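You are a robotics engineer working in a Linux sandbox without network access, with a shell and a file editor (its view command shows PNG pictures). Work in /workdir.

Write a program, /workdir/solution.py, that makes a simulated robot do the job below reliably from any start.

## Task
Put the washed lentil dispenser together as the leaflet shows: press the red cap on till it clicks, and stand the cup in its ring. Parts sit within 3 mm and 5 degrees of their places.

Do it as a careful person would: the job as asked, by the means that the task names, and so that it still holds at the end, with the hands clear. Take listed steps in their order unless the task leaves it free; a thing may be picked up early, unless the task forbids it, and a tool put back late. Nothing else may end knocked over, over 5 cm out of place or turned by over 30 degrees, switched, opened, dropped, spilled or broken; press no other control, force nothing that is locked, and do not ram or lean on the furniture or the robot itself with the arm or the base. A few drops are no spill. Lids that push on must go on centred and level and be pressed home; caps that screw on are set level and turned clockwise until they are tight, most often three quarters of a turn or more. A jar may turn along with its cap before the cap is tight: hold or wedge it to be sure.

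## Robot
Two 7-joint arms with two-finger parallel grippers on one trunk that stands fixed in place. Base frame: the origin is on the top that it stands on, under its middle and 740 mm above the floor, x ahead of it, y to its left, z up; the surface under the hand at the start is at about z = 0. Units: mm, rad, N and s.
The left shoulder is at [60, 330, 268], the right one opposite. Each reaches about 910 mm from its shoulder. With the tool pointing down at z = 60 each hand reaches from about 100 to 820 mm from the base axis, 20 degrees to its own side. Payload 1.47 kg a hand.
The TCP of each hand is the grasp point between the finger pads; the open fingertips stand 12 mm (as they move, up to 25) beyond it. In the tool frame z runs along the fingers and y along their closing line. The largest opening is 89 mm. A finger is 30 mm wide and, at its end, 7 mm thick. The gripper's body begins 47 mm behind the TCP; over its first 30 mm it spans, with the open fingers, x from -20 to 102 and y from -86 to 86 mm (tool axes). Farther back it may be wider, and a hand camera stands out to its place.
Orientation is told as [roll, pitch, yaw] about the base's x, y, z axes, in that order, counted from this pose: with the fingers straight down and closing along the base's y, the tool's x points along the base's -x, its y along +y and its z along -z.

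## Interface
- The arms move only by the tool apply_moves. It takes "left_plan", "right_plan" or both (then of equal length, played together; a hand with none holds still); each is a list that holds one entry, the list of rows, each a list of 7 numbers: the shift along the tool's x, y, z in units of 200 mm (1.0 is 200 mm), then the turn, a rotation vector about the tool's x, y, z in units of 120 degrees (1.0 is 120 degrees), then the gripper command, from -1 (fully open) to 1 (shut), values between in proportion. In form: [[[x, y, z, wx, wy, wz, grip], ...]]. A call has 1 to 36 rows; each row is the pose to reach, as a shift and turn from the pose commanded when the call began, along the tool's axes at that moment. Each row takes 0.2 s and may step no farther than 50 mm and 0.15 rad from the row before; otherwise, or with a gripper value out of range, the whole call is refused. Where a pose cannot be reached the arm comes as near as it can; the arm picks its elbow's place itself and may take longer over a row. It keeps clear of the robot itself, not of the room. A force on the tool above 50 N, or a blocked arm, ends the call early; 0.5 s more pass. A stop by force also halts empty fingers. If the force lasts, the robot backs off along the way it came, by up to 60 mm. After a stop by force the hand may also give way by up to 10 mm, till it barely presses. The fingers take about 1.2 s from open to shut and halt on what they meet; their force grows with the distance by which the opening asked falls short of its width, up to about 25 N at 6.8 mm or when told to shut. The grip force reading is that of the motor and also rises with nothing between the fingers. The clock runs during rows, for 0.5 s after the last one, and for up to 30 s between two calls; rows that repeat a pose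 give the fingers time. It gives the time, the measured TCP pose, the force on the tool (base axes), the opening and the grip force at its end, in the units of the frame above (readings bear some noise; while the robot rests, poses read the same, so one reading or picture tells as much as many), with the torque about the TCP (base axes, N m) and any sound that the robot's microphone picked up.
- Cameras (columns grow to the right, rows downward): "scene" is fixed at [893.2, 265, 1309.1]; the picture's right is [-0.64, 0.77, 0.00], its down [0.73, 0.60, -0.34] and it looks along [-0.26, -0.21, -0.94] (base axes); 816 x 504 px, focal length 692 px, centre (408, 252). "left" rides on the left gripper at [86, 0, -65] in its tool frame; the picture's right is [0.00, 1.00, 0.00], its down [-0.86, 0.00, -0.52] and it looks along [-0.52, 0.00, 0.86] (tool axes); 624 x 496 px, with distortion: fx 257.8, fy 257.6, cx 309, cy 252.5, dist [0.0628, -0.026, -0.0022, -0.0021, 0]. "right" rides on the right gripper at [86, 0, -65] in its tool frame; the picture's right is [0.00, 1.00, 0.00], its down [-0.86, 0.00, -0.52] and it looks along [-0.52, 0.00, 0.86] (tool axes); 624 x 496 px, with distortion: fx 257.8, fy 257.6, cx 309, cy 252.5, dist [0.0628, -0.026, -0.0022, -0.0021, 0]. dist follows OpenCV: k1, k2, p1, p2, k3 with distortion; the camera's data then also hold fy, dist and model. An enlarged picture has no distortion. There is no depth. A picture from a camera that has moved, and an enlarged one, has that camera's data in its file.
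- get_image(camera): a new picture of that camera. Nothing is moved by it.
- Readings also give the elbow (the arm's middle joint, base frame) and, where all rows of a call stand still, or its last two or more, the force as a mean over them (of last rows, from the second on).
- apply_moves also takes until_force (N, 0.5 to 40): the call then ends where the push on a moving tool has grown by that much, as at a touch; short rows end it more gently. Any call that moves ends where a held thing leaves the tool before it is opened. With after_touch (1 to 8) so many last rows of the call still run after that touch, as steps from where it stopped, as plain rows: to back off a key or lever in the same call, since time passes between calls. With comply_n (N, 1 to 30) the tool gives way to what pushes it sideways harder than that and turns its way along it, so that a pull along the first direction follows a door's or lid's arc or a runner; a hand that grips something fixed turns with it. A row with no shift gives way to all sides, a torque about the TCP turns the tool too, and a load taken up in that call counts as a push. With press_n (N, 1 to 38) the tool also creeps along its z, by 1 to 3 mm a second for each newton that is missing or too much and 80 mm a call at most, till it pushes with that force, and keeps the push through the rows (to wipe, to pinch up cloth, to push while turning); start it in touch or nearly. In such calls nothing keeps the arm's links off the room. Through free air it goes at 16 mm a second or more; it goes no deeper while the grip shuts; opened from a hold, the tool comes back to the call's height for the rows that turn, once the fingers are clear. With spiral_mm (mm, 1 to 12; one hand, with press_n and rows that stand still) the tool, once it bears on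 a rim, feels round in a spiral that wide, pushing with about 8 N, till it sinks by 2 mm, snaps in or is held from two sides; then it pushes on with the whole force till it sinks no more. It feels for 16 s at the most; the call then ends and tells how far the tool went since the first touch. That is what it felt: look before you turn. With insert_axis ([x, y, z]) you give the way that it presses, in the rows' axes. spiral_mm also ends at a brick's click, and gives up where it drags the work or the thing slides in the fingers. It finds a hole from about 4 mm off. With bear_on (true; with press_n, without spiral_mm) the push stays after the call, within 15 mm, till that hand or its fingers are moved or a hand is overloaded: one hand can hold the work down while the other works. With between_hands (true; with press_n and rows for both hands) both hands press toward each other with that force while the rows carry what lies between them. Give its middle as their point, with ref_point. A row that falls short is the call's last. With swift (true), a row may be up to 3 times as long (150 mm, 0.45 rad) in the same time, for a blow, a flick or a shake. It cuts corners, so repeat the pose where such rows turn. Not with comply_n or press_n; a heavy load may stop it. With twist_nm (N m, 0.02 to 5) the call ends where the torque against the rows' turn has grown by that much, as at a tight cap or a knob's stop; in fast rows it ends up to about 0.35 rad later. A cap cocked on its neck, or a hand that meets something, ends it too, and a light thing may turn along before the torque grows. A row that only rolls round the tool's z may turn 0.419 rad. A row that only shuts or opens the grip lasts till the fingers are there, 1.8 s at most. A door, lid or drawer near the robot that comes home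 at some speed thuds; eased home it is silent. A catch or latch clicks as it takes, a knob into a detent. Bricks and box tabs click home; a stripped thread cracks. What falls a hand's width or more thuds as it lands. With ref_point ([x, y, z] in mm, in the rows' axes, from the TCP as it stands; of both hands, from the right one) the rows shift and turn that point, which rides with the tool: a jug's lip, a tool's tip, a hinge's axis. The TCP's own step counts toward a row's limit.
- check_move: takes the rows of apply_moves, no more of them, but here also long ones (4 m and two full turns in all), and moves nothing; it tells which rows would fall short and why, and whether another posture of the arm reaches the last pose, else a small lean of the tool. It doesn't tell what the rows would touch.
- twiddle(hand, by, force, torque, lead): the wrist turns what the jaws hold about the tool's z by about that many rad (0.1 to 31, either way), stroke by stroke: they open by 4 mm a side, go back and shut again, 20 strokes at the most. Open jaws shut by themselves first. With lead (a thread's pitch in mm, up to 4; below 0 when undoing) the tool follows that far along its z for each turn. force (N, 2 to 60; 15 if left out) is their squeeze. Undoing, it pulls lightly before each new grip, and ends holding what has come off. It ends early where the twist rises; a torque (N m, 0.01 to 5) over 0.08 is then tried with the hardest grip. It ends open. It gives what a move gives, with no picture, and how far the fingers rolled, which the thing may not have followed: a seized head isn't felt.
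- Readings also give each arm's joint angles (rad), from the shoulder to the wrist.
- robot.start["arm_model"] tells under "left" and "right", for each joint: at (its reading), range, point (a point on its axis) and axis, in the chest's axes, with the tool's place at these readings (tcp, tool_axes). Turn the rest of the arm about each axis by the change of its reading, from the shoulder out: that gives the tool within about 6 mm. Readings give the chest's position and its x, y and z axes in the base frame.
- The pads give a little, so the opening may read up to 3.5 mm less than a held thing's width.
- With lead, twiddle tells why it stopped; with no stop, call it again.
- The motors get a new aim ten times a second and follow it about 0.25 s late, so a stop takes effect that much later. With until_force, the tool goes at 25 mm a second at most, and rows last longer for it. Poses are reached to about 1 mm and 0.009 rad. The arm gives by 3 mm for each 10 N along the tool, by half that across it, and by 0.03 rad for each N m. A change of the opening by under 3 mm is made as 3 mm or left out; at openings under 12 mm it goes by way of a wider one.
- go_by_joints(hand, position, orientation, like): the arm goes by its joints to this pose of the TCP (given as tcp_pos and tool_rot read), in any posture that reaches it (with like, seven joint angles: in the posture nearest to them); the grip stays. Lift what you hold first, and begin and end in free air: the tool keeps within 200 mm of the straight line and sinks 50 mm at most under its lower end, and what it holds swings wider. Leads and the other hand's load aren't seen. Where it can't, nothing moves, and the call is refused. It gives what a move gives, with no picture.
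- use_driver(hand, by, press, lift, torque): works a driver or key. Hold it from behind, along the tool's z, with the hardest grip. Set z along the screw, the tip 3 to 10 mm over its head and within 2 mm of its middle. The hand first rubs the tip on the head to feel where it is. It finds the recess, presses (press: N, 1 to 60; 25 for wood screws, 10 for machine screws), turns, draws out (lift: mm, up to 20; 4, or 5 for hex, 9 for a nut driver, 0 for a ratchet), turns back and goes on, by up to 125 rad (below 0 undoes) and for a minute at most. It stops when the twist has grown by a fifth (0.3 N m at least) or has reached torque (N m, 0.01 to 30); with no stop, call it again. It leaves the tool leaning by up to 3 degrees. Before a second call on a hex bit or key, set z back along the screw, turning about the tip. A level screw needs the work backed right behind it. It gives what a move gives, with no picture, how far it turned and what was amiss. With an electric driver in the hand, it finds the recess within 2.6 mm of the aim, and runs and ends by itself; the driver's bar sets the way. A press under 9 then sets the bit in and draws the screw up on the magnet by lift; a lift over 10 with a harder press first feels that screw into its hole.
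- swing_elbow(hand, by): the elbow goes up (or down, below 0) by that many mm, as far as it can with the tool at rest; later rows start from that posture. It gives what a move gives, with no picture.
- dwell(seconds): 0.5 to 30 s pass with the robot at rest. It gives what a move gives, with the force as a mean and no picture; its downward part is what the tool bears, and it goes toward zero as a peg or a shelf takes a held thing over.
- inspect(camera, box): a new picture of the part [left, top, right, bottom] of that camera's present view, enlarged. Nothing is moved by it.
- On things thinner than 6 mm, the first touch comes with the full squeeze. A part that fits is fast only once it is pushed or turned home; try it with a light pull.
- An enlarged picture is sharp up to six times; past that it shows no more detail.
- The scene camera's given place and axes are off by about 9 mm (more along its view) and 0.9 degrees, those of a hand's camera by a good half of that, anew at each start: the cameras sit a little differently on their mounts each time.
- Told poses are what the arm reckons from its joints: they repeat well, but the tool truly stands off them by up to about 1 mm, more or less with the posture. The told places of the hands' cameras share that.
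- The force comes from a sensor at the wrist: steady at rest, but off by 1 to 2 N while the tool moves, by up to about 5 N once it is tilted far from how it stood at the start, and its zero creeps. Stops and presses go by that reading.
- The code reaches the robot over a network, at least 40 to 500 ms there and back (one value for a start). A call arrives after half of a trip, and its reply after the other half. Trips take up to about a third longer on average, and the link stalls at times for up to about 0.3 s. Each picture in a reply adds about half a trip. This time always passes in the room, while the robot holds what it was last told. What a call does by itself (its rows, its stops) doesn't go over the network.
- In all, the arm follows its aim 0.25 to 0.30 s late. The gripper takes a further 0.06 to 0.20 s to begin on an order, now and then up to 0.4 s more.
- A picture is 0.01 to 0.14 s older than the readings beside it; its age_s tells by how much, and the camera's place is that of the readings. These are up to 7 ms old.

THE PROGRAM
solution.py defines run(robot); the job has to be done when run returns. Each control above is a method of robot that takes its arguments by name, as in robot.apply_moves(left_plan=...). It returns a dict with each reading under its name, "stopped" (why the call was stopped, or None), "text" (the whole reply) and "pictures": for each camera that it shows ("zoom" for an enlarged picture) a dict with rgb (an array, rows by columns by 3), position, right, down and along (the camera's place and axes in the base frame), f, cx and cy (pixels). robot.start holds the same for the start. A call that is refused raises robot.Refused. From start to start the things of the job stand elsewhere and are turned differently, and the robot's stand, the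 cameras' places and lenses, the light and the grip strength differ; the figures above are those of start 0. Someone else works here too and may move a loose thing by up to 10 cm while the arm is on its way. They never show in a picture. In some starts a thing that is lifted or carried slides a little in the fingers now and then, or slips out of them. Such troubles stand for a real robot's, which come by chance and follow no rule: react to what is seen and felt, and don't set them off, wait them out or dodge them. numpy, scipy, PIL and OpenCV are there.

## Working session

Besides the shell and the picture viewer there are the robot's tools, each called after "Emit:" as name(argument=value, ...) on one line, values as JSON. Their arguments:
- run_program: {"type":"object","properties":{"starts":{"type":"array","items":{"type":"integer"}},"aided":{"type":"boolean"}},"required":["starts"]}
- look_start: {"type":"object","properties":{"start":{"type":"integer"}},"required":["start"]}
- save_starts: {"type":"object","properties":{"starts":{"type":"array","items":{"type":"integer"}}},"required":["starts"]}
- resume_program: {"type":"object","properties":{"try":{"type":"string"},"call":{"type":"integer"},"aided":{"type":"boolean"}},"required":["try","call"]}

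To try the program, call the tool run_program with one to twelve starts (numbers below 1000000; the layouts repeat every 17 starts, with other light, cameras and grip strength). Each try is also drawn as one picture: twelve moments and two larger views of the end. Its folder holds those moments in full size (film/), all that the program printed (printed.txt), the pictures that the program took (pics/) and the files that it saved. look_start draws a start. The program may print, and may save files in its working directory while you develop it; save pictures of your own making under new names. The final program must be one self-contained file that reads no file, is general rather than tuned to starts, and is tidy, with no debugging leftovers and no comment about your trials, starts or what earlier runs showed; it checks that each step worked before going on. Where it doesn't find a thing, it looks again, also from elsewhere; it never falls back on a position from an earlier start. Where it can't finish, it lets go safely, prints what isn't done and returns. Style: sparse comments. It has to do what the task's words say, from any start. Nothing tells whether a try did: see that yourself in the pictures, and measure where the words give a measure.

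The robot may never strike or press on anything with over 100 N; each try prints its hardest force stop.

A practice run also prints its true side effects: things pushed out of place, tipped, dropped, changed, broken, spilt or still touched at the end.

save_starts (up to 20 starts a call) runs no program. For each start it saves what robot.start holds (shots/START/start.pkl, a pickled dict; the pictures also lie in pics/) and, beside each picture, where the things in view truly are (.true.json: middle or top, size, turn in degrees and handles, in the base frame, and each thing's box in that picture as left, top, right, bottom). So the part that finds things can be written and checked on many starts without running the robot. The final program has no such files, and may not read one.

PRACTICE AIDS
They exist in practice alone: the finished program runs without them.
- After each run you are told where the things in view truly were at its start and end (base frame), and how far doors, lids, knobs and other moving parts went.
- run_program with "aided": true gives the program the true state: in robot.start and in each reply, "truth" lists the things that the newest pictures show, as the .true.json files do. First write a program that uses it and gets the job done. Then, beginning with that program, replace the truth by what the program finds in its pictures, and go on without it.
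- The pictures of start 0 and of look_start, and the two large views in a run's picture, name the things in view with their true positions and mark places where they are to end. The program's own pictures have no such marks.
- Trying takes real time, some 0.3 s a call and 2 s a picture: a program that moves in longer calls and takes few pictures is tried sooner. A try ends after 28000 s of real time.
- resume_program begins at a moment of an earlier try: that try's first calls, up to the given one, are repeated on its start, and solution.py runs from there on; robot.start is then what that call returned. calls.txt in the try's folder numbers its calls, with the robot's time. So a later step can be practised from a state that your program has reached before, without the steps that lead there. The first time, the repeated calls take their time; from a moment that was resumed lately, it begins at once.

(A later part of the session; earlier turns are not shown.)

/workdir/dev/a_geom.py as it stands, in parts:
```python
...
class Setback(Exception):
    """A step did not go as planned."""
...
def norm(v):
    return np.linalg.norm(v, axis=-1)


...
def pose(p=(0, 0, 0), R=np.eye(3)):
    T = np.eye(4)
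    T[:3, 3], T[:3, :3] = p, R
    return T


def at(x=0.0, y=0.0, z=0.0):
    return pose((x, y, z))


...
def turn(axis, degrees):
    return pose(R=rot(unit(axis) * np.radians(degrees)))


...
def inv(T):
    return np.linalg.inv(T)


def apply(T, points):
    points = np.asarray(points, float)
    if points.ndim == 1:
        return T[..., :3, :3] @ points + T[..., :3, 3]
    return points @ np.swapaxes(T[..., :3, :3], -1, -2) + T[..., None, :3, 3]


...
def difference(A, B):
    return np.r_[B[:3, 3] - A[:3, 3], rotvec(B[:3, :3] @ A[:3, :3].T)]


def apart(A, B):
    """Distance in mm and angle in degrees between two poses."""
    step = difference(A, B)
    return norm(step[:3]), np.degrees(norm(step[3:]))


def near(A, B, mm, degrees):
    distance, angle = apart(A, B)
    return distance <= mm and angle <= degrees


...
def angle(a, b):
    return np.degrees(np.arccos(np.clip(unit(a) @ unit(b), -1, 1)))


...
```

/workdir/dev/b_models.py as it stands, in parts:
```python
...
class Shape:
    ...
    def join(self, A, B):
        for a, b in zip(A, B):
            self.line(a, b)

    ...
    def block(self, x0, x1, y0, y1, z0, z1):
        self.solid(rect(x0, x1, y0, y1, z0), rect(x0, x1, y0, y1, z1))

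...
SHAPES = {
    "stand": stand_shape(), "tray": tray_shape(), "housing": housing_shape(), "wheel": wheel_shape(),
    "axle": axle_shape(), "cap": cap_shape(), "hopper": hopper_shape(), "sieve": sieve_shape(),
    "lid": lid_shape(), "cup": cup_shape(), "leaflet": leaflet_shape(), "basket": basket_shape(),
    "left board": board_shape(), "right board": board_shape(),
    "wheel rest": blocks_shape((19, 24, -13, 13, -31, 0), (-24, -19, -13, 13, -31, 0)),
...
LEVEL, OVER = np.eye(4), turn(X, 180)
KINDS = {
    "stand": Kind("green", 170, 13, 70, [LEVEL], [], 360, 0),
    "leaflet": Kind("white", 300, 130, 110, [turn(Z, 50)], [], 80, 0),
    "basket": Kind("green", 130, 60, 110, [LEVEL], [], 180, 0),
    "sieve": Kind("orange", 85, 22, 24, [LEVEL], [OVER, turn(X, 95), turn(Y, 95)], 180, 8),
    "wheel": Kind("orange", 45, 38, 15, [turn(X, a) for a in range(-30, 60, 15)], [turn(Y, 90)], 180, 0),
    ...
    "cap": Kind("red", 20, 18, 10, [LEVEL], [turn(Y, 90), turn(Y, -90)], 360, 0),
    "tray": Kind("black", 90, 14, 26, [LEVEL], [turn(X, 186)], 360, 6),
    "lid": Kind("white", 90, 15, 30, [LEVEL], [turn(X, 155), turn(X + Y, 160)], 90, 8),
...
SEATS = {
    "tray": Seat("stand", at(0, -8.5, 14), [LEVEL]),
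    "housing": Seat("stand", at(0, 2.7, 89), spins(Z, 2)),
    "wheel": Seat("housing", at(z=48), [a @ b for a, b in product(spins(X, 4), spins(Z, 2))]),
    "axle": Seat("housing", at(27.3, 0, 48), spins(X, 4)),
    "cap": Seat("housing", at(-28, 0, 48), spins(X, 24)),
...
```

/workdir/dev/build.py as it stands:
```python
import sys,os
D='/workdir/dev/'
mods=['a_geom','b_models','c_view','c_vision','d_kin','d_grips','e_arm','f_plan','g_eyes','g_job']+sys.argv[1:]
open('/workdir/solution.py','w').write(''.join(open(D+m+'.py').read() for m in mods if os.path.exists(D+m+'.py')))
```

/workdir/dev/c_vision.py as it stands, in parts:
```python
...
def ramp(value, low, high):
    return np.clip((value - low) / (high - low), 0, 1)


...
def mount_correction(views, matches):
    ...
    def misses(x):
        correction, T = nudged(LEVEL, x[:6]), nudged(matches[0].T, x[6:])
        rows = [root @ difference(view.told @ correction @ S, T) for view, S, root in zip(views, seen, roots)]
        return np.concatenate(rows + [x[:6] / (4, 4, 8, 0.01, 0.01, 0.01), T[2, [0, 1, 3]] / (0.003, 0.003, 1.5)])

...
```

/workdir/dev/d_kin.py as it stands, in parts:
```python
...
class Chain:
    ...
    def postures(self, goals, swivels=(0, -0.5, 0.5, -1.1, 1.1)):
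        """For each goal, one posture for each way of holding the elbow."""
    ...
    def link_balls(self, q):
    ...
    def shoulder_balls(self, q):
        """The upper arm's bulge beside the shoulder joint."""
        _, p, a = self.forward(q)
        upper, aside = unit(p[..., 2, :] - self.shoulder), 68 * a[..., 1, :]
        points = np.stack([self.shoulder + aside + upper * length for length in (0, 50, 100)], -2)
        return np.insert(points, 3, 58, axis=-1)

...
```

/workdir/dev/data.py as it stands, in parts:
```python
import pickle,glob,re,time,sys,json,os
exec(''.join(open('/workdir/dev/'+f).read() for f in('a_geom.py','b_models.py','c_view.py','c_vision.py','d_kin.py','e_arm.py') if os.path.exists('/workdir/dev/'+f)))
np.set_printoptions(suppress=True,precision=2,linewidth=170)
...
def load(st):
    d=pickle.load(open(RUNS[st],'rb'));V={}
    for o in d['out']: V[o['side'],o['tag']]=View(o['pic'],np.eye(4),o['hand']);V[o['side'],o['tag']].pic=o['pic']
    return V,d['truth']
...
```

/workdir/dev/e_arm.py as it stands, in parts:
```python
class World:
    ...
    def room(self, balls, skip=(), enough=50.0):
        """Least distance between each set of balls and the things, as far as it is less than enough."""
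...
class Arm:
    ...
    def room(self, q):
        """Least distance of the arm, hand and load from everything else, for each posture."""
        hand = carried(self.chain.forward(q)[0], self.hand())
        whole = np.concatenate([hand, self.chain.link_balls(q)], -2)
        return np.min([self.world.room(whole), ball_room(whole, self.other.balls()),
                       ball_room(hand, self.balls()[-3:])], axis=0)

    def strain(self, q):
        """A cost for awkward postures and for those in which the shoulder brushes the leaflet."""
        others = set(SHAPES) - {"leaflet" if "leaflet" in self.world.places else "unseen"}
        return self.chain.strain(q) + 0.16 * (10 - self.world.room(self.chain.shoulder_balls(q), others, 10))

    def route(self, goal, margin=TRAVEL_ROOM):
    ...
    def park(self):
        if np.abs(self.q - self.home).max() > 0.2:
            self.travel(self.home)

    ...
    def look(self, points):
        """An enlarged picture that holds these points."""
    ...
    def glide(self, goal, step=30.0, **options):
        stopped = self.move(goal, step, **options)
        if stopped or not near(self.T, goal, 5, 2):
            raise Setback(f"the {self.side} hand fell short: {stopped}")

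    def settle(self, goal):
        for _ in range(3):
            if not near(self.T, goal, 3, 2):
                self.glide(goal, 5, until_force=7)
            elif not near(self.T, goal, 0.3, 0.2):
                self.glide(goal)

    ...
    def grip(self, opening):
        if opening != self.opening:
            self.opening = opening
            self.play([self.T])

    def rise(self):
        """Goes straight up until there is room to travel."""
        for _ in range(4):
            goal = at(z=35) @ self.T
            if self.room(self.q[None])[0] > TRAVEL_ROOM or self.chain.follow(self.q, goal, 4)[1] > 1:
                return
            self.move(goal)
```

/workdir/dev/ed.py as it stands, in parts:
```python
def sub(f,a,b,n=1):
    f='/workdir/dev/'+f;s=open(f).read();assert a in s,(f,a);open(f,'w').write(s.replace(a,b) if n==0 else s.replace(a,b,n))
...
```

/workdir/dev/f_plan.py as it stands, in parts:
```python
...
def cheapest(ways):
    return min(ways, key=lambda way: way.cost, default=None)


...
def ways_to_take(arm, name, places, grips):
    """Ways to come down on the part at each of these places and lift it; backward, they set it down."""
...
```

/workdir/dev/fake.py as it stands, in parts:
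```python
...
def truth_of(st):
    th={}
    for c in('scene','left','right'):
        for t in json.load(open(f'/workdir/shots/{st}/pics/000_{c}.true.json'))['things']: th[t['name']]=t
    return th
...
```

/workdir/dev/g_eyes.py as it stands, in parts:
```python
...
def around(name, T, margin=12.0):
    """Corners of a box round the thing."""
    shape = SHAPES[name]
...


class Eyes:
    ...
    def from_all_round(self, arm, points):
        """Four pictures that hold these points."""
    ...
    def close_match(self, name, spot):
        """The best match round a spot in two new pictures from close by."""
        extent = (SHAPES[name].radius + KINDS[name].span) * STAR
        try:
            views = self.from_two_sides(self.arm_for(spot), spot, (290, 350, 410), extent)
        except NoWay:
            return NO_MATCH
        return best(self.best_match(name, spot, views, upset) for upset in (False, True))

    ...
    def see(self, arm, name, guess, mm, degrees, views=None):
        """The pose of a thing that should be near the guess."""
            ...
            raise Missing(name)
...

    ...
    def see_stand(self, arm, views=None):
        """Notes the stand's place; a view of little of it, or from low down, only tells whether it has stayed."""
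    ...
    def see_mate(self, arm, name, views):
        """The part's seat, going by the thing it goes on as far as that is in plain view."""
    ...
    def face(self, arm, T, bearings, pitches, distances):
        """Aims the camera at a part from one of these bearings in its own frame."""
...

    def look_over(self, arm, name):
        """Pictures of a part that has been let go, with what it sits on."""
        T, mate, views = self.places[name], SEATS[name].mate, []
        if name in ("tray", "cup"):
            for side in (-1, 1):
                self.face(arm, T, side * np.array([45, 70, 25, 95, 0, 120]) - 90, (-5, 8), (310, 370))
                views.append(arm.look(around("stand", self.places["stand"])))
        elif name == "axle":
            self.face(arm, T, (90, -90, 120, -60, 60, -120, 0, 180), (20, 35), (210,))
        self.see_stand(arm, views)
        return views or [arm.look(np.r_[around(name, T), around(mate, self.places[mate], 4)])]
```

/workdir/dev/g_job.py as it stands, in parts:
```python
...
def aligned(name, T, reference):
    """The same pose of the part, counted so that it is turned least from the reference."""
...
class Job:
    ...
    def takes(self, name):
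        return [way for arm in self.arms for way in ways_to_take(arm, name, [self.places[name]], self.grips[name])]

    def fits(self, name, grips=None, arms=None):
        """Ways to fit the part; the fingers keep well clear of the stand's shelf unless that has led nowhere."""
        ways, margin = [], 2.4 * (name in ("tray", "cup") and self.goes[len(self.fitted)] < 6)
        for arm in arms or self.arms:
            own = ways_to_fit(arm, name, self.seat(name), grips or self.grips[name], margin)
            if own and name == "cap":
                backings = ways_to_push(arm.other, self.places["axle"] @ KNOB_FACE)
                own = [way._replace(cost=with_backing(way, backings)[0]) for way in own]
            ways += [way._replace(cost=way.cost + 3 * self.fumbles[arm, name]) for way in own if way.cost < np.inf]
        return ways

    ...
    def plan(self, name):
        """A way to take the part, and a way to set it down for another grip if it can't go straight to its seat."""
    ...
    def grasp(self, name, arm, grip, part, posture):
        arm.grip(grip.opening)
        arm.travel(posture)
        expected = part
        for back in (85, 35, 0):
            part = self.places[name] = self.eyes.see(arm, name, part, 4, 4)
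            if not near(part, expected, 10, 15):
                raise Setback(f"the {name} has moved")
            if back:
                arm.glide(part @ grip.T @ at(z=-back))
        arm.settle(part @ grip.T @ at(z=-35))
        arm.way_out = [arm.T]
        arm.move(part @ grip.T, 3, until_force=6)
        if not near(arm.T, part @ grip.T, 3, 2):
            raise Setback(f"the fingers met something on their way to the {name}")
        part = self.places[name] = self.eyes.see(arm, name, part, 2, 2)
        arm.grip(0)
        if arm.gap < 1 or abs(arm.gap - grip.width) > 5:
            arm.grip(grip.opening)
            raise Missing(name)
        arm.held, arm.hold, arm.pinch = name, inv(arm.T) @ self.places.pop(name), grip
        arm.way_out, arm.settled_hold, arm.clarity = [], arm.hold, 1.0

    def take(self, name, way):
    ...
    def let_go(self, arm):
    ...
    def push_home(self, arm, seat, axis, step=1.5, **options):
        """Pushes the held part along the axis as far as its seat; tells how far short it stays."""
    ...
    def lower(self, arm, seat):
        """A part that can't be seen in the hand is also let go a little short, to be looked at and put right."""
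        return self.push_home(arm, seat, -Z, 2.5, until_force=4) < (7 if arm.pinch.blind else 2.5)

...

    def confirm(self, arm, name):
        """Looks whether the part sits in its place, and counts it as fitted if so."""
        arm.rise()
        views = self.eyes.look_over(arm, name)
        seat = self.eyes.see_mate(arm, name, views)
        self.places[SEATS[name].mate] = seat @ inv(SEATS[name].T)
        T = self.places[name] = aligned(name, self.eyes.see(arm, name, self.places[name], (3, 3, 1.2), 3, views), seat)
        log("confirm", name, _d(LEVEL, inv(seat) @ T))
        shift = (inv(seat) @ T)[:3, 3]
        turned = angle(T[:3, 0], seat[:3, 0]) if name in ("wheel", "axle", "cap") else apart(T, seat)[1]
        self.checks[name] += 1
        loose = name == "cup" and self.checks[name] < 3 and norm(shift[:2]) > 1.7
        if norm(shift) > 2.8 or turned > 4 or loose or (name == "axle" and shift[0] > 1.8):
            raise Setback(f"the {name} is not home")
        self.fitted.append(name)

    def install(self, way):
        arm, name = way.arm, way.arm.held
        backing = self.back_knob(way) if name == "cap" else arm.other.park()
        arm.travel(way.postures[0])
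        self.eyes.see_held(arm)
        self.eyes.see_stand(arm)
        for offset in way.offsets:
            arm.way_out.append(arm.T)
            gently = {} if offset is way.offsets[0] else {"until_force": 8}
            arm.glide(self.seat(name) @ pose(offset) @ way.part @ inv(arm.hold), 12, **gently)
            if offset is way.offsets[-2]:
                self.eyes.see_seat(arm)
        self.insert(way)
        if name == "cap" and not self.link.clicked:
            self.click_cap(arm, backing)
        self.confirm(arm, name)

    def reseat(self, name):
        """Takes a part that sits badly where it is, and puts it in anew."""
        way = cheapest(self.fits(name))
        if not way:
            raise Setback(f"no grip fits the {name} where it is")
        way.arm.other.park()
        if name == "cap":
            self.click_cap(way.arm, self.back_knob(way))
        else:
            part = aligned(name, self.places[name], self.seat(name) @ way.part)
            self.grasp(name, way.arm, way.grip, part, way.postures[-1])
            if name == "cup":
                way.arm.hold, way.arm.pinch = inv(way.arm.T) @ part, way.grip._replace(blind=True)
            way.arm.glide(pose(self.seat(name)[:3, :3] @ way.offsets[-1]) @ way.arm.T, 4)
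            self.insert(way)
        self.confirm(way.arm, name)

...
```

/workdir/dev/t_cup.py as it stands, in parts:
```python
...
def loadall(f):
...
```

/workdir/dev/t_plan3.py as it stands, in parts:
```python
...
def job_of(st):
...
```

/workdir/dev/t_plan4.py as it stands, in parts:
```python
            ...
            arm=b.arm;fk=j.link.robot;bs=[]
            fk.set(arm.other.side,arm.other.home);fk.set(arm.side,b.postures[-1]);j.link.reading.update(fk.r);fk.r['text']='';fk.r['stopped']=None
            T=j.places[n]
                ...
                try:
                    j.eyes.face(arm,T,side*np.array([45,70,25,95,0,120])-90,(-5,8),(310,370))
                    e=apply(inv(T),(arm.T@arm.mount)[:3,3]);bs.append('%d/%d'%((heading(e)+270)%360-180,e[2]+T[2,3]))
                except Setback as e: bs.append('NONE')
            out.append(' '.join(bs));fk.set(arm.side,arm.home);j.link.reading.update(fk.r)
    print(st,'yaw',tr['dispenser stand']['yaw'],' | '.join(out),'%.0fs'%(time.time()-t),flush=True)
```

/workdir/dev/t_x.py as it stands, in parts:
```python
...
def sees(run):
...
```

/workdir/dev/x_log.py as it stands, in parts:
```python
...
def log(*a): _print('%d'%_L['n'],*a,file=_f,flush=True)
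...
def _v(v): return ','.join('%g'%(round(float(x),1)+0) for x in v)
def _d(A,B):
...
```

```bash
cd /workdir/dev; python build.py; export OMP_NUM_THREADS=1 OPENBLAS_NUM_THREADS=1; cat > t_lat.py <<'EOF'
from t_cup import *
for run in sorted(sum((glob.glob('/workdir/runs/%s_*'%b) for b in sys.argv[1:]),[])):
    st=int(run.split('start')[1]);ss=loadall(run+'/sees.pkl')
    cors=pickle.load(open(sorted(glob.glob(run+'/state*.pkl'))[0],'rb'))['cor']
    mount=pose((86,0,-65),np.array([[0,1,0],[-.857,0,-.515],[-.515,0,.857]]).T)
    R=collections.defaultdict(list)
    for s in ss:
        if s['q']<.4 or not s['truth']: continue
        c=inv(s['told'])@s['cam'];side='RL'[int(np.argmin([abs(c-x).sum() for x in cors]))]
        if s['held'] and s['name'] in('housing','lid','axle','cap','wheel'):
            h=mount@inv(s['told'])@s['T'];p={'housing':(0,0,70),'lid':(0,0,22),'axle':(11,0,0),'cap':(-9,0,0),'wheel':(0,0,0)}[s['name']]
            R[side,s['name']].append(apply(h,p)[1])
    print(st,' | '.join(a+' '+' '.join('%s %.1f'%(k[1][:3],np.median(v)) for k,v in R.items() if k[0]==a) for a in 'RL'),'  ',*[_ for c in cors for _ in (c[:3,3].round(1),)])
EOF
python t_lat.py 037 038
```

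```text
25 R cap -0.2 lid -0.3 | L hou 0.1 whe 0.4 axl 0.2 cap 0.2    [ 2.2 -2.   1.1] [-3.3  3.  -4.3]
26 R  | L hou 0.2 whe 0.1 axl 0.1 cap 0.4    [-3.7  0.7  1.5] [-2.   1.1 -1.1]
28 R lid 0.0 | L hou 0.1 whe 0.0 axl 0.1 cap 0.1    [ 0.3 -1.2 -4.6] [ 1.8  1.1 -8.5]
29 R cap -0.5 lid -0.5 | L hou -0.3 whe -0.3 axl -0.3 cap 0.1    [-3.4  3.  -1. ] [-0.9  1.1 -2.7]
30 R lid -0.2 | L hou -0.3 whe -0.2 axl -0.1 cap -0.2    [ 0.8 -1.3 -2.5] [-4.6 -1.7  6.5]
31 R cap -0.7 lid -1.0 | L hou -0.5 whe -0.2 axl -0.5 cap -0.1    [-0.1 -6.1  2. ] [-2.9  3.4 11.3]
32 R lid 0.2 | L hou -0.0 whe -0.0 axl -0.0 cap -0.0    [ 0.3  3.8 -6.9] [-0.8  1.8 -0.9]
33 R lid -0.2 | L hou 0.0 whe 0.3 axl 0.2 cap 0.1    [ 1.2 -0.3  3.2] [-2.3 -4.5 -3.8]
41 R hou -0.8 lid -0.7 | L whe 0.3 axl 0.1 cap 0.2    [ 2.6 -2.7  8.4] [-3.1  3.2 -7. ]
34 R cap -0.1 lid -0.2 | L hou 0.0 whe 0.0 axl 0.1 cap 0.2    [-2.5 -7.  -4.6] [-4.   0.5 11.3]
35 R  | L hou -0.1 whe -0.1 axl -0.2 cap -0.2 lid -0.2    [ 0.9 -3.6  6.4] [-0.8  1.3  8.1]
36 R cap -0.6 | L hou -0.2 whe -0.2 axl -0.2 lid -0.5    [-2.7  7.4  0.1] [ -1.8  -1.3 -10.2]
37 R hou 0.2 lid 0.3 | L whe -0.1 axl -0.2 cap -0.1    [ 6.5  1.4 -6.5] [ 0.8  1.4 -2. ]
38 R cap 0.1 lid 0.0 | L hou -0.2 whe -0.1 axl -0.3 cap 0.1    [-5.3  0.1  2. ] [ 2.5  1.8 -5.4]
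39 R cap -0.5 lid -0.8 | L hou 0.7 whe 0.5 axl 0.8 cap 0.7    [-1.9 -7.7  7.1] [-2.5  1.5 -5.9]
40 R lid -0.3 | L hou 0.0 whe 0.1 axl -0.1 cap 0.1    [ 1.9 -3.3 -7.7] [  4.8  -0.1 -14.3]
43 R hou -0.1 cap 0.1 lid -0.1 | L whe -0.1 axl 0.0 cap 0.3    [-1.7 -2.3 -0.1] [-0.6  0.5  0.8]
44 R lid 0.2 | L hou -0.3 whe -0.2 axl -0.3 cap -0.1    [-2.7  2.4 -2.1] [ 2.4  1.8 -4. ]
```

```bash
cd /workdir/dev; export OMP_NUM_THREADS=1 OPENBLAS_NUM_THREADS=1; python - <<'EOF'
from t_cup import *
import os
z=collections.Counter()
for st in os.listdir('/workdir/shots'):
    try: tr=truth_of(st)
    except Exception: continue
    if 'dispenser stand' in tr: z[tuple(tr['dispenser stand']['foot_top_z'])]+=1
print(z)
EOF
grep -h calibrated ../runs/03[78]_*/log.txt | sed 's/.*err //;s/ y.*//' | tr '\n' ' '; echo; cat t_cal.py | head -30; ls /workdir/shots | wc -l
```

```text
Counter({(0.0, 103.0): 17})
0.2,0.3,0 -0.1,-0.4,-1.6 0.9,-1,0 0.3,1.3,-0.2 -0.3,0.3,0.3 -0.1,0.2,-0.8 1.3,0.2,-0.1 0.5,0.6,-0.5 0,-0.1,-0.4 -0.1,0.3,-0.7 -1,-0.8,-0.6 0.1,-0.7,0.8 0,-0.3,-0.3 0.4,-0.5,-0.9 -0.7,1.1,-0.2 -0.6,0.9,-1.5 1.8,-0.3,0.3 -0.1,-0.6,-0.7 0.4,-1.1,-0.4 0.8,-1.2,-0.3 -1,0.1,0.1 -0.3,-0.8,-1.7 0.4,1,-0.4 0.3,0.4,-0.8 -0.6,0.1,-0.5 0.2,-0.4,-0.5 -0.3,-0.7,-0.2 0.4,-0.9,-0.9 -0.9,-0.3,-0.1 -0.5,1.3,-0.8 0.8,0.2,-0.3 0.6,0.9,-0.9 0.4,-0.8,-0.3 0.4,-0.1,-0.8 -0.6,0.3,-0.4 0.5,-1.1,-1.3 
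from data import *
from scipy.optimize import least_squares
def solve_mount(views,matches):
    roots=[np.linalg.cholesky(inv(inv(m.information+np.eye(6)*1e-3)+np.diag([.1]*3+[2e-6]*3))).T for m in matches]
    seen=[inv(v.T)@m.T for v,m in zip(views,matches)]
    def res(x):
        C=nudged(np.eye(4),x[:6]);S=nudged(matches[0].T,x[6:])
        return np.concatenate([r@difference(v.told@C@s,S) for v,s,r in zip(views,seen,roots)]+[x[:6]/[4,4,8,.01,.01,.01]])
    r=least_squares(res,np.zeros(12),x_scale=[1,1,1,.003,.003,.003]*2)
    return nudged(np.eye(4),r.x[:6]),nudged(matches[0].T,r.x[6:]),r
out={}
for st in sorted(RUNS):
    V,tr=load(st);T0=true_pose('stand',tr)
    for side in('left','right'):
        t=time.time();vs=[V[side,'cal%d'%k] for k in range(4)];T=T0
        ms=[fit('stand',T,[v],{},7,1.5) for v in vs];C,T,r=solve_mount(vs,ms);q0=[m.quality for m in ms]
        for v in vs: v.T=v.told@C
        ms=[fit('stand',T,[v],{},3,1) for v in vs];C,T,r=solve_mount(vs,ms)
        e=difference(T0,T);print(st,side,np.array(q0),r.x[:3].round(1),np.degrees(r.x[3:6]),'err',e[:3].round(1),np.degrees(e[3:]),'cost %.1f'%r.cost,'%.1fs'%(time.time()-t));out[st,side]=C
pickle.dump(out,open('cal.pkl','wb'))
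17
```

```bash
cd /workdir/runs; grep -l "upper arm on\|arm was blocked" */log.txt | tr '\n' ' '; echo; grep -H "STOP.*blocked" 03*/log.txt | cut -c1-140; sed -n '575,582p' 038_start44/calls.txt | cut -c1-260; cat ../dev/t_sh.py
```

```text
034_start10/log.txt 037_start26/log.txt 038_start44/log.txt 
034_start10/log.txt:72   STOP apply_moves stopped in row 11 (right hand): the arm was blocked (upper arm on something outside); the commande
037_start26/log.txt:251   STOP apply_moves stopped in row 5 (right hand): the arm was blocked (upper arm on something outside); the commande
038_start44/log.txt:544   STOP apply_moves stopped in row 11 (right hand): the arm was blocked (upper arm on something outside); the command
038_start44/log.txt:559   STOP apply_moves stopped in row 12 (right hand): the arm was blocked (upper arm on something outside); the command
038_start44/log.txt:576   STOP apply_moves stopped in row 12 (right hand): the arm was blocked (upper arm on something outside); the command
575 786.3 s apply_moves
576 789.4 s apply_moves
577 791.1 s apply_moves
578 792.2 s apply_moves
579 793.2 s apply_moves
580 794.3 s apply_moves
581 800.8 s go_by_joints
582 801.9 s dwell
from t_plan import *
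ims=[]
for st in range(17):
    f,w,arms,tr=setup(st)
    if 'leaflet' in w.places:
        c=apply(w.places['leaflet'],[(-210,46,264),(210,46,264)])
        print(st,[(round(norm((p-a.chain.shoulder)[:2])),round(heading(p-a.chain.shoulder))) for p,a in zip(c,arms)],np.round(arms[0].q[:3],2),tr['clothes basket']['centre'] if 'clothes basket' in tr else '')
def balls(a):
    _,p,ax=a.chain.forward(a.q);sh,top=p[1],p[2];u=unit(top-sh)
    return [(*(sh+u*l+ax[1]*o),r) for l,o,r in((0,0,68),(0,62,58),(75,62,48),(150,20,60))]
for st in range(17):
    f,w,arms,tr=setup(st);v=View(f.start['pictures']['scene'],np.eye(4));a=arms[0]
    u=v.project(a.chain.shoulder)
    if not(40<u[0]<v.size[0]-40 and 40<u[1]<v.size[1]-40): continue
    im=cv2.resize(np.ascontiguousarray((v.rgb[...,::-1]*255).astype(np.uint8)),None,fx=2,fy=2,interpolation=cv2.INTER_CUBIC)
    for b in balls(a):
        b=np.array(b);cv2.circle(im,tuple(int(x) for x in 2*v.project(b[:3])),int(2*b[3]*v.scale(b[:3])),(0,0,255),1)
    im=cv2.copyMakeBorder(im,200,200,200,200,0);x,y=(2*u).astype(int);ims.append(im[y:y+400,x:x+400][::1]);print(st,end=' ')
while len(ims)%3: ims.append(ims[0]*0)
cv2.imwrite('/workdir/view/m.png',np.vstack([np.hstack(ims[i:i+3]) for i in range(0,min(len(ims),6),3)]))
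```

```bash
cd /workdir/dev; export OMP_NUM_THREADS=1 OPENBLAS_NUM_THREADS=1; grep -B8 "arm was blocked" ../runs/037_start26/log.txt | head -9 | cut -c1-130; grep -B3 "arm was blocked" ../runs/034_start10/log.txt | head -4 | cut -c1-130; cat > t_leaf.py <<'EOF'
from t_plan3 import *
def resumed(run,state):
    st=int(run.split('start')[1]);j,tr=job_of(st%17);d=pickle.load(open(f'/workdir/runs/{run}/state{state:04d}.pkl','rb'))
    true=j.places['leaflet'];j.places.clear();j.places.update(d['places']);j.fitted+=d['fitted'];return j,true
def rooms(j,way):
    a=way.arm;b=a.chain.shoulder_balls(way.postures);l=a.chain.link_balls(way.postures);o=set(SHAPES)-{'leaflet'}
    return np.array([j.world.room(b[:,k:k+1],o) for k in range(3)]+[j.world.room(l[:,k:k+1],o) for k in range(2)]).T
if __name__=='__main__':
    j,true=resumed('038_start44',529);print(difference(true,j.places['leaflet']))
    p=j.plan('cup');print(p.cost,p.down is None,p.take.tools[2][:3,3]);print(p.take.postures.round(2));print(rooms(j,p.take))
    a=p.take.arm;print(apply(inv(j.places['leaflet']),a.chain.shoulder_balls(p.take.postures[2])[:,:3]),apply(inv(j.places['leaflet']),a.chain.shoulder))
EOF
python t_leaf.py
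```

```text
235 review stand q 0.54 seen 1.70 1.3,0.4,1.3|0.2,-0.4,0.1 0.2,-1.4,1.3|-0.5,-0.2,0.1
241 see tray held q 0.37 seen 0.23 d 1.4,0,0.3|0.4,-1,-0.5 err -11.9,1.2,-33 y 97.1/99 t 0.3/31
242 see stand  q 0.56 seen 0.45 d -1.8,2.9,-0.8|0.1,0,-0.6 err -1,2,-1.1 y 96.9/97 t 0.2/0
246 see tray held q 0.38 seen 0.22 d 0,0.2,0.1|-0.2,-0.1,0.1 err -11.3,1.5,-32.2 y 96.7/99 t 0.2/31
246 see stand  q 0.39 seen 0.17 d -2.5,0.5,0.2|0,-0.1,-0.1 err -3.6,2.4,-0.8 y 96.8/97 t 0.1/0
249 see tray held q 0.23 seen 0.20 d -0.1,0.1,0|0.4,-1.7,-0.2 err -10.8,8.5,-29.6 y 96.8/106 t 1.5/27
250 slides 0.23 0.26 0.40 0.20 0.19 0.14 0.21 0.20 0.35 0.22 0.20 0.14 -> err 1.5,10.5,-50.4 y 99.5/106 t 28.5/27
250 see stand  q 0.32 seen 0.27 d -2.3,-0.8,0.7|0,-0.1,-0.2 err -3.4,1.2,-0.3 y 96.7/97 t 0.1/0
251   move right 6 {'until_force': 7} -> 564.3,-63.6,80.2 F 0.7,-0.6,-1.5 gap 32.0 stopped in row 5 (right hand): the arm was bloc
62 see cup  q 0.71 seen 0.83 d -2.7,5,1.3|0.4,0.1,0.6 err 0.3,2.1,-0.6 y 7.5/7 t 13.0/13
65 see cup  q 0.70 seen 0.73 d -0.6,1,0.1|0,-0.1,0.3 err -0.1,3.2,-0.5 y 7.8/7 t 13.0/13
68 see cup  q 0.71 seen 0.54 d -0.1,0.7,0.5|0,0.6,-0.2 err -0.1,3.9,0 y 7.6/7 t 13.0/13
72   move right 12 {'until_force': 6} -> 672.9,78.5,48.4 F -0.2,0.6,0.7 gap 22.0 stopped in row 11 (right hand): the arm was block
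[-1.15 -0.54 -2.65  0.    0.   -0.01]
4.979431092196332 True [668.78  81.46  46.72]
[[0.24 0.82 0.18 1.14 0.57 1.09 1.55]
 [0.24 0.89 0.19 1.19 0.6  1.   1.48]
 [0.33 1.06 0.2  1.09 0.6  0.89 1.5 ]
 [0.33 0.88 0.18 1.03 0.55 1.1  1.65]]
[[43.63 15.27 19.07 50.   50.  ]
 [43.58 12.55 13.72 50.   50.  ]
 [49.   13.2  -1.83 30.91 50.  ]
 [49.12 19.61 13.64 50.   50.  ]]
[[-252.7   153.92  269.49]
 [-238.36  112.73  293.94]
 [-224.03   71.54  318.39]] [-316.94  131.63  269.58]
```

```bash
cd /workdir/dev; cat > _e.py <<'EOF'
from ed import *
sub('b_models.py','[LEVEL], [turn(X, 186)], 360, 6)','[LEVEL], [], 360, 6)')
sub('g_eyes.py','for upset in (False, True))','for upset in {False, bool(KINDS[name].upset)})')
sub('c_vision.py','(0.003, 0.003, 1.5)','(0.003, 0.003, 0.7)')
sub('e_arm.py','''        return self.chain.strain(q) + 0.16 * (10 - self.world.room(self.chain.shoulder_balls(q), others, 10))
''','''        room = self.world.room(self.chain.shoulder_balls(q), others, 10)
        return self.chain.strain(q) + 0.16 * (10 - room) + 7 * ramp(room, 6, 2)
''')
block('g_eyes.py','    def look_over',None,'''    def look_over(self, arm, name):
        """Pictures of a part that has been let go, with what it sits on."""
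        T, mate, views = self.places[name], SEATS[name].mate, []
        stand = around("stand", self.places["stand"])
        if name in ("tray", "cup"):
            for side in (-1, 1):
                self.face(arm, T, side * np.array([45, 70, 25, 95, 0, 120]) - 90, (-22, -10), (300, 360))
                views.append(arm.look(stand))
        elif name == "lid":
            views = self.from_all_round(arm, np.r_[stand, around(name, T)])
        elif name == "axle":
            self.face(arm, T, (90, -90, 120, -60, 60, -120, 0, 180), (20, 35), (210,))
        self.see_stand(arm, views)
        return views or [arm.look(np.r_[around(name, T), around(mate, self.places[mate], 4)])]
''')
sub('g_job.py','''        """A part that can't be seen in the hand is also let go a little short, to be looked at and put right."""
        return self.push_home(arm, seat, -Z, 2.5, until_force=4) < (7 if arm.pinch.blind else 2.5)''','''        """A part that is hard to see in the hand is also let go a little short, to be looked at and put right."""
        return self.push_home(arm, seat, -Z, 2.5, until_force=4) < (7 if arm.pinch.blind or arm.held == "cup" else 2.5)''')
sub('g_job.py','''        return [way for arm in self.arms for way in ways_to_take(arm, name, [self.places[name]], self.grips[name])]
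''','''        return [way._replace(cost=way.cost + self.fumbles[arm, name])
                for arm in self.arms for way in ways_to_take(arm, name, [self.places[name]], self.grips[name])]
''')
sub('g_job.py','way.cost + 3 * self.fumbles','way.cost + 2 * self.fumbles')
sub('g_job.py','''            raise Setback(f"the fingers met''','''            self.fumbles[arm, name] += 1
            raise Setback(f"the fingers met''')
block('g_job.py','    def confirm','    def install','''    def centre(self, name, goal):
        """Shifts a part within its play by just as much as it was seen to be off; gives the arm that did it."""
        way, part = cheapest(self.fits(name)), self.places[name]
        if not way:
            raise Setback(f"no grip fits the {name} where it is")
        arm, S = way.arm, way.part
        arm.other.park()
        self.grasp(name, arm, way.grip, aligned(name, part, self.seat(name) @ S), way.postures[-1])
        arm.hold = inv(arm.T) @ part
        arm.glide(at(z=3) @ arm.T, 1.5)
        arm.settle(at(z=3) @ goal @ inv(arm.hold))
        arm.rest = arm.force
        self.lower(arm, goal)
        self.let_go(arm)
        return arm

    def confirm(self, arm, name):
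        """Looks whether the part sits in its place, and counts it as fitted if so."""
        arm.rise()
        views = self.eyes.look_over(arm, name)
        seat = self.eyes.see_mate(arm, name, views)
        self.places[SEATS[name].mate] = seat @ inv(SEATS[name].T)
        T = self.places[name] = aligned(name, self.eyes.see(arm, name, self.places[name], (3, 3, 1.2), 3, views), seat)
        log("confirm", name, _d(LEVEL, inv(seat) @ T), 'axis', _v(apply(inv(self.seat("housing")), T[:3, 3])[:2]))
        shift, off_axis = (inv(seat) @ T)[:3, 3], (T - self.seat("housing"))[:2, 3]
        turned = angle(T[:3, 0], seat[:3, 0]) if name in ("wheel", "axle", "cap") else apart(T, seat)[1]
        self.checks[name] += 1
        if name in ("lid", "cup") and self.checks[name] < 4 and near(T, seat, 5, 7) and norm(off_axis) > 1.8:
            return self.confirm(self.centre(name, pose((*(T[:2, 3] - off_axis), seat[2, 3]), seat[:3, :3])), name)
        if norm(shift) > 2.8 or turned > 4 or (name == "axle" and shift[0] > 1.8):
            raise Setback(f"the {name} is not home")
        self.fitted.append(name)

''')
sub('g_job.py','''            if name == "cup":
                way.arm.hold, way.arm.pinch = inv(way.arm.T) @ part, way.grip._replace(blind=True)
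''','')
sub('t_plan4.py',"(-5,8),(310,370)","(-22,-10),(300,360)")
sub('t_plan4.py',"fk.r['text']=''","fk.r['text']='';fk.r[arm.side+'_finger_gap']=22;j.link.reading.update(fk.r)")
sub('t_plan4.py',"out.append(' '.join(bs));","out.append(' '.join(bs));fk.r[arm.side+'_finger_gap']=88.8;")
EOF
python _e.py && python build.py && export OMP_NUM_THREADS=1 OPENBLAS_NUM_THREADS=1 && (python t_plan4.py tray,cup 0 1 2 3 4 5 6 7 8 > /tmp/a.txt 2>&1 & python t_plan4.py tray,cup 9 10 11 12 13 14 15 16 > /tmp/b.txt 2>&1; wait); cat /tmp/a.txt /tmp/b.txt
```

```text
0 yaw 115.0 tray 86 fit 0.4l (0, -95) | -45/274 44/238 | cup 14 fit 1.6l (75, -35) | 0/242 44/286 12s
1 yaw -31.0 tray 150 fit 0.4l (0, -95) | -44/238 45/238 | cup 62 fit 1.6l (90, 0) | -69/242 70/242 14s
2 yaw 48.0 tray 112 fit 0.4r (0, -95) | -45/238 44/238 | cup 51 fit 1.6r (-75, -35) | -45/286 69/242 11s
3 yaw -180.0 tray 70 fit 1.1l (0, -95) | -44/238 45/282 | cup 78 fit 1.5l (75, -35) | -44/286 45/286 10s
4 yaw 66.0 tray 28 fit 0.8r (0, -95) | -45/237 44/274 | cup 2 fit 2.8r blind (-90, 0) | -45/286 NONE 10s
5 yaw 87.0 tray 64 fit 0.5l (0, -95) | -45/274 44/237 | cup 4 fit 2.7l blind (75, -35) | -95/241 44/286 11s
6 yaw -138.0 tray 20 fit 1.1r (0, -95) | -45/238 44/327 | cup 22 fit 1.6r (-90, 0) | -45/287 94/242 11s
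7 yaw -143.0 tray 72 fit 1.2r (0, -95) | -45/238 44/238 | cup 74 fit 1.6r (90, 0) | -25/286 44/286 10s
8 yaw 42.0 tray 80 fit 0.4r (0, -95) | -45/238 24/275 | cup 22 fit 1.6r (-90, 0) | -45/287 0/242 11s
9 yaw 97.0 tray 84 fit 0.4r (0, -95) | -44/238 45/238 | cup 16 fit 1.7r (-75, -35) | -44/287 70/242 12s
10 yaw 19.0 tray 160 fit 0.4r (0, -95) | -45/238 44/238 | cup 59 fit 1.5r (-90, 0) | -45/286 24/286 12s
11 yaw -144.0 tray 112 fit 0.4r (0, -95) | -45/238 44/238 | cup 62 fit 1.6r (90, 0) | -45/286 24/286 12s
12 yaw 57.0 tray 64 fit 0.5r (0, -95) | -44/238 45/274 | cup 14 fit 1.6r (-75, -35) | -44/286 0/242 10s
13 yaw -160.0 tray 14 fit 1.4l (-90, -25) | -45/238 44/238 | cup 27 fit 1.6l (-75, -35) | -45/287 24/287 10s
14 yaw 60.0 tray 77 fit 0.4r (0, -95) | -45/238 44/275 | cup 14 fit 1.6r (-75, -35) | -45/287 0/242 12s
15 yaw -8.0 tray 117 fit 1.4l (90, -25) | -44/238 45/238 | cup 86 fit 1.6r (90, 0) | -44/287 45/287 11s
16 yaw -158.0 tray 114 fit 0.4r (0, -95) | -45/275 44/238 | cup 74 fit 1.6r (90, 0) | 0/242 24/287 12s
```

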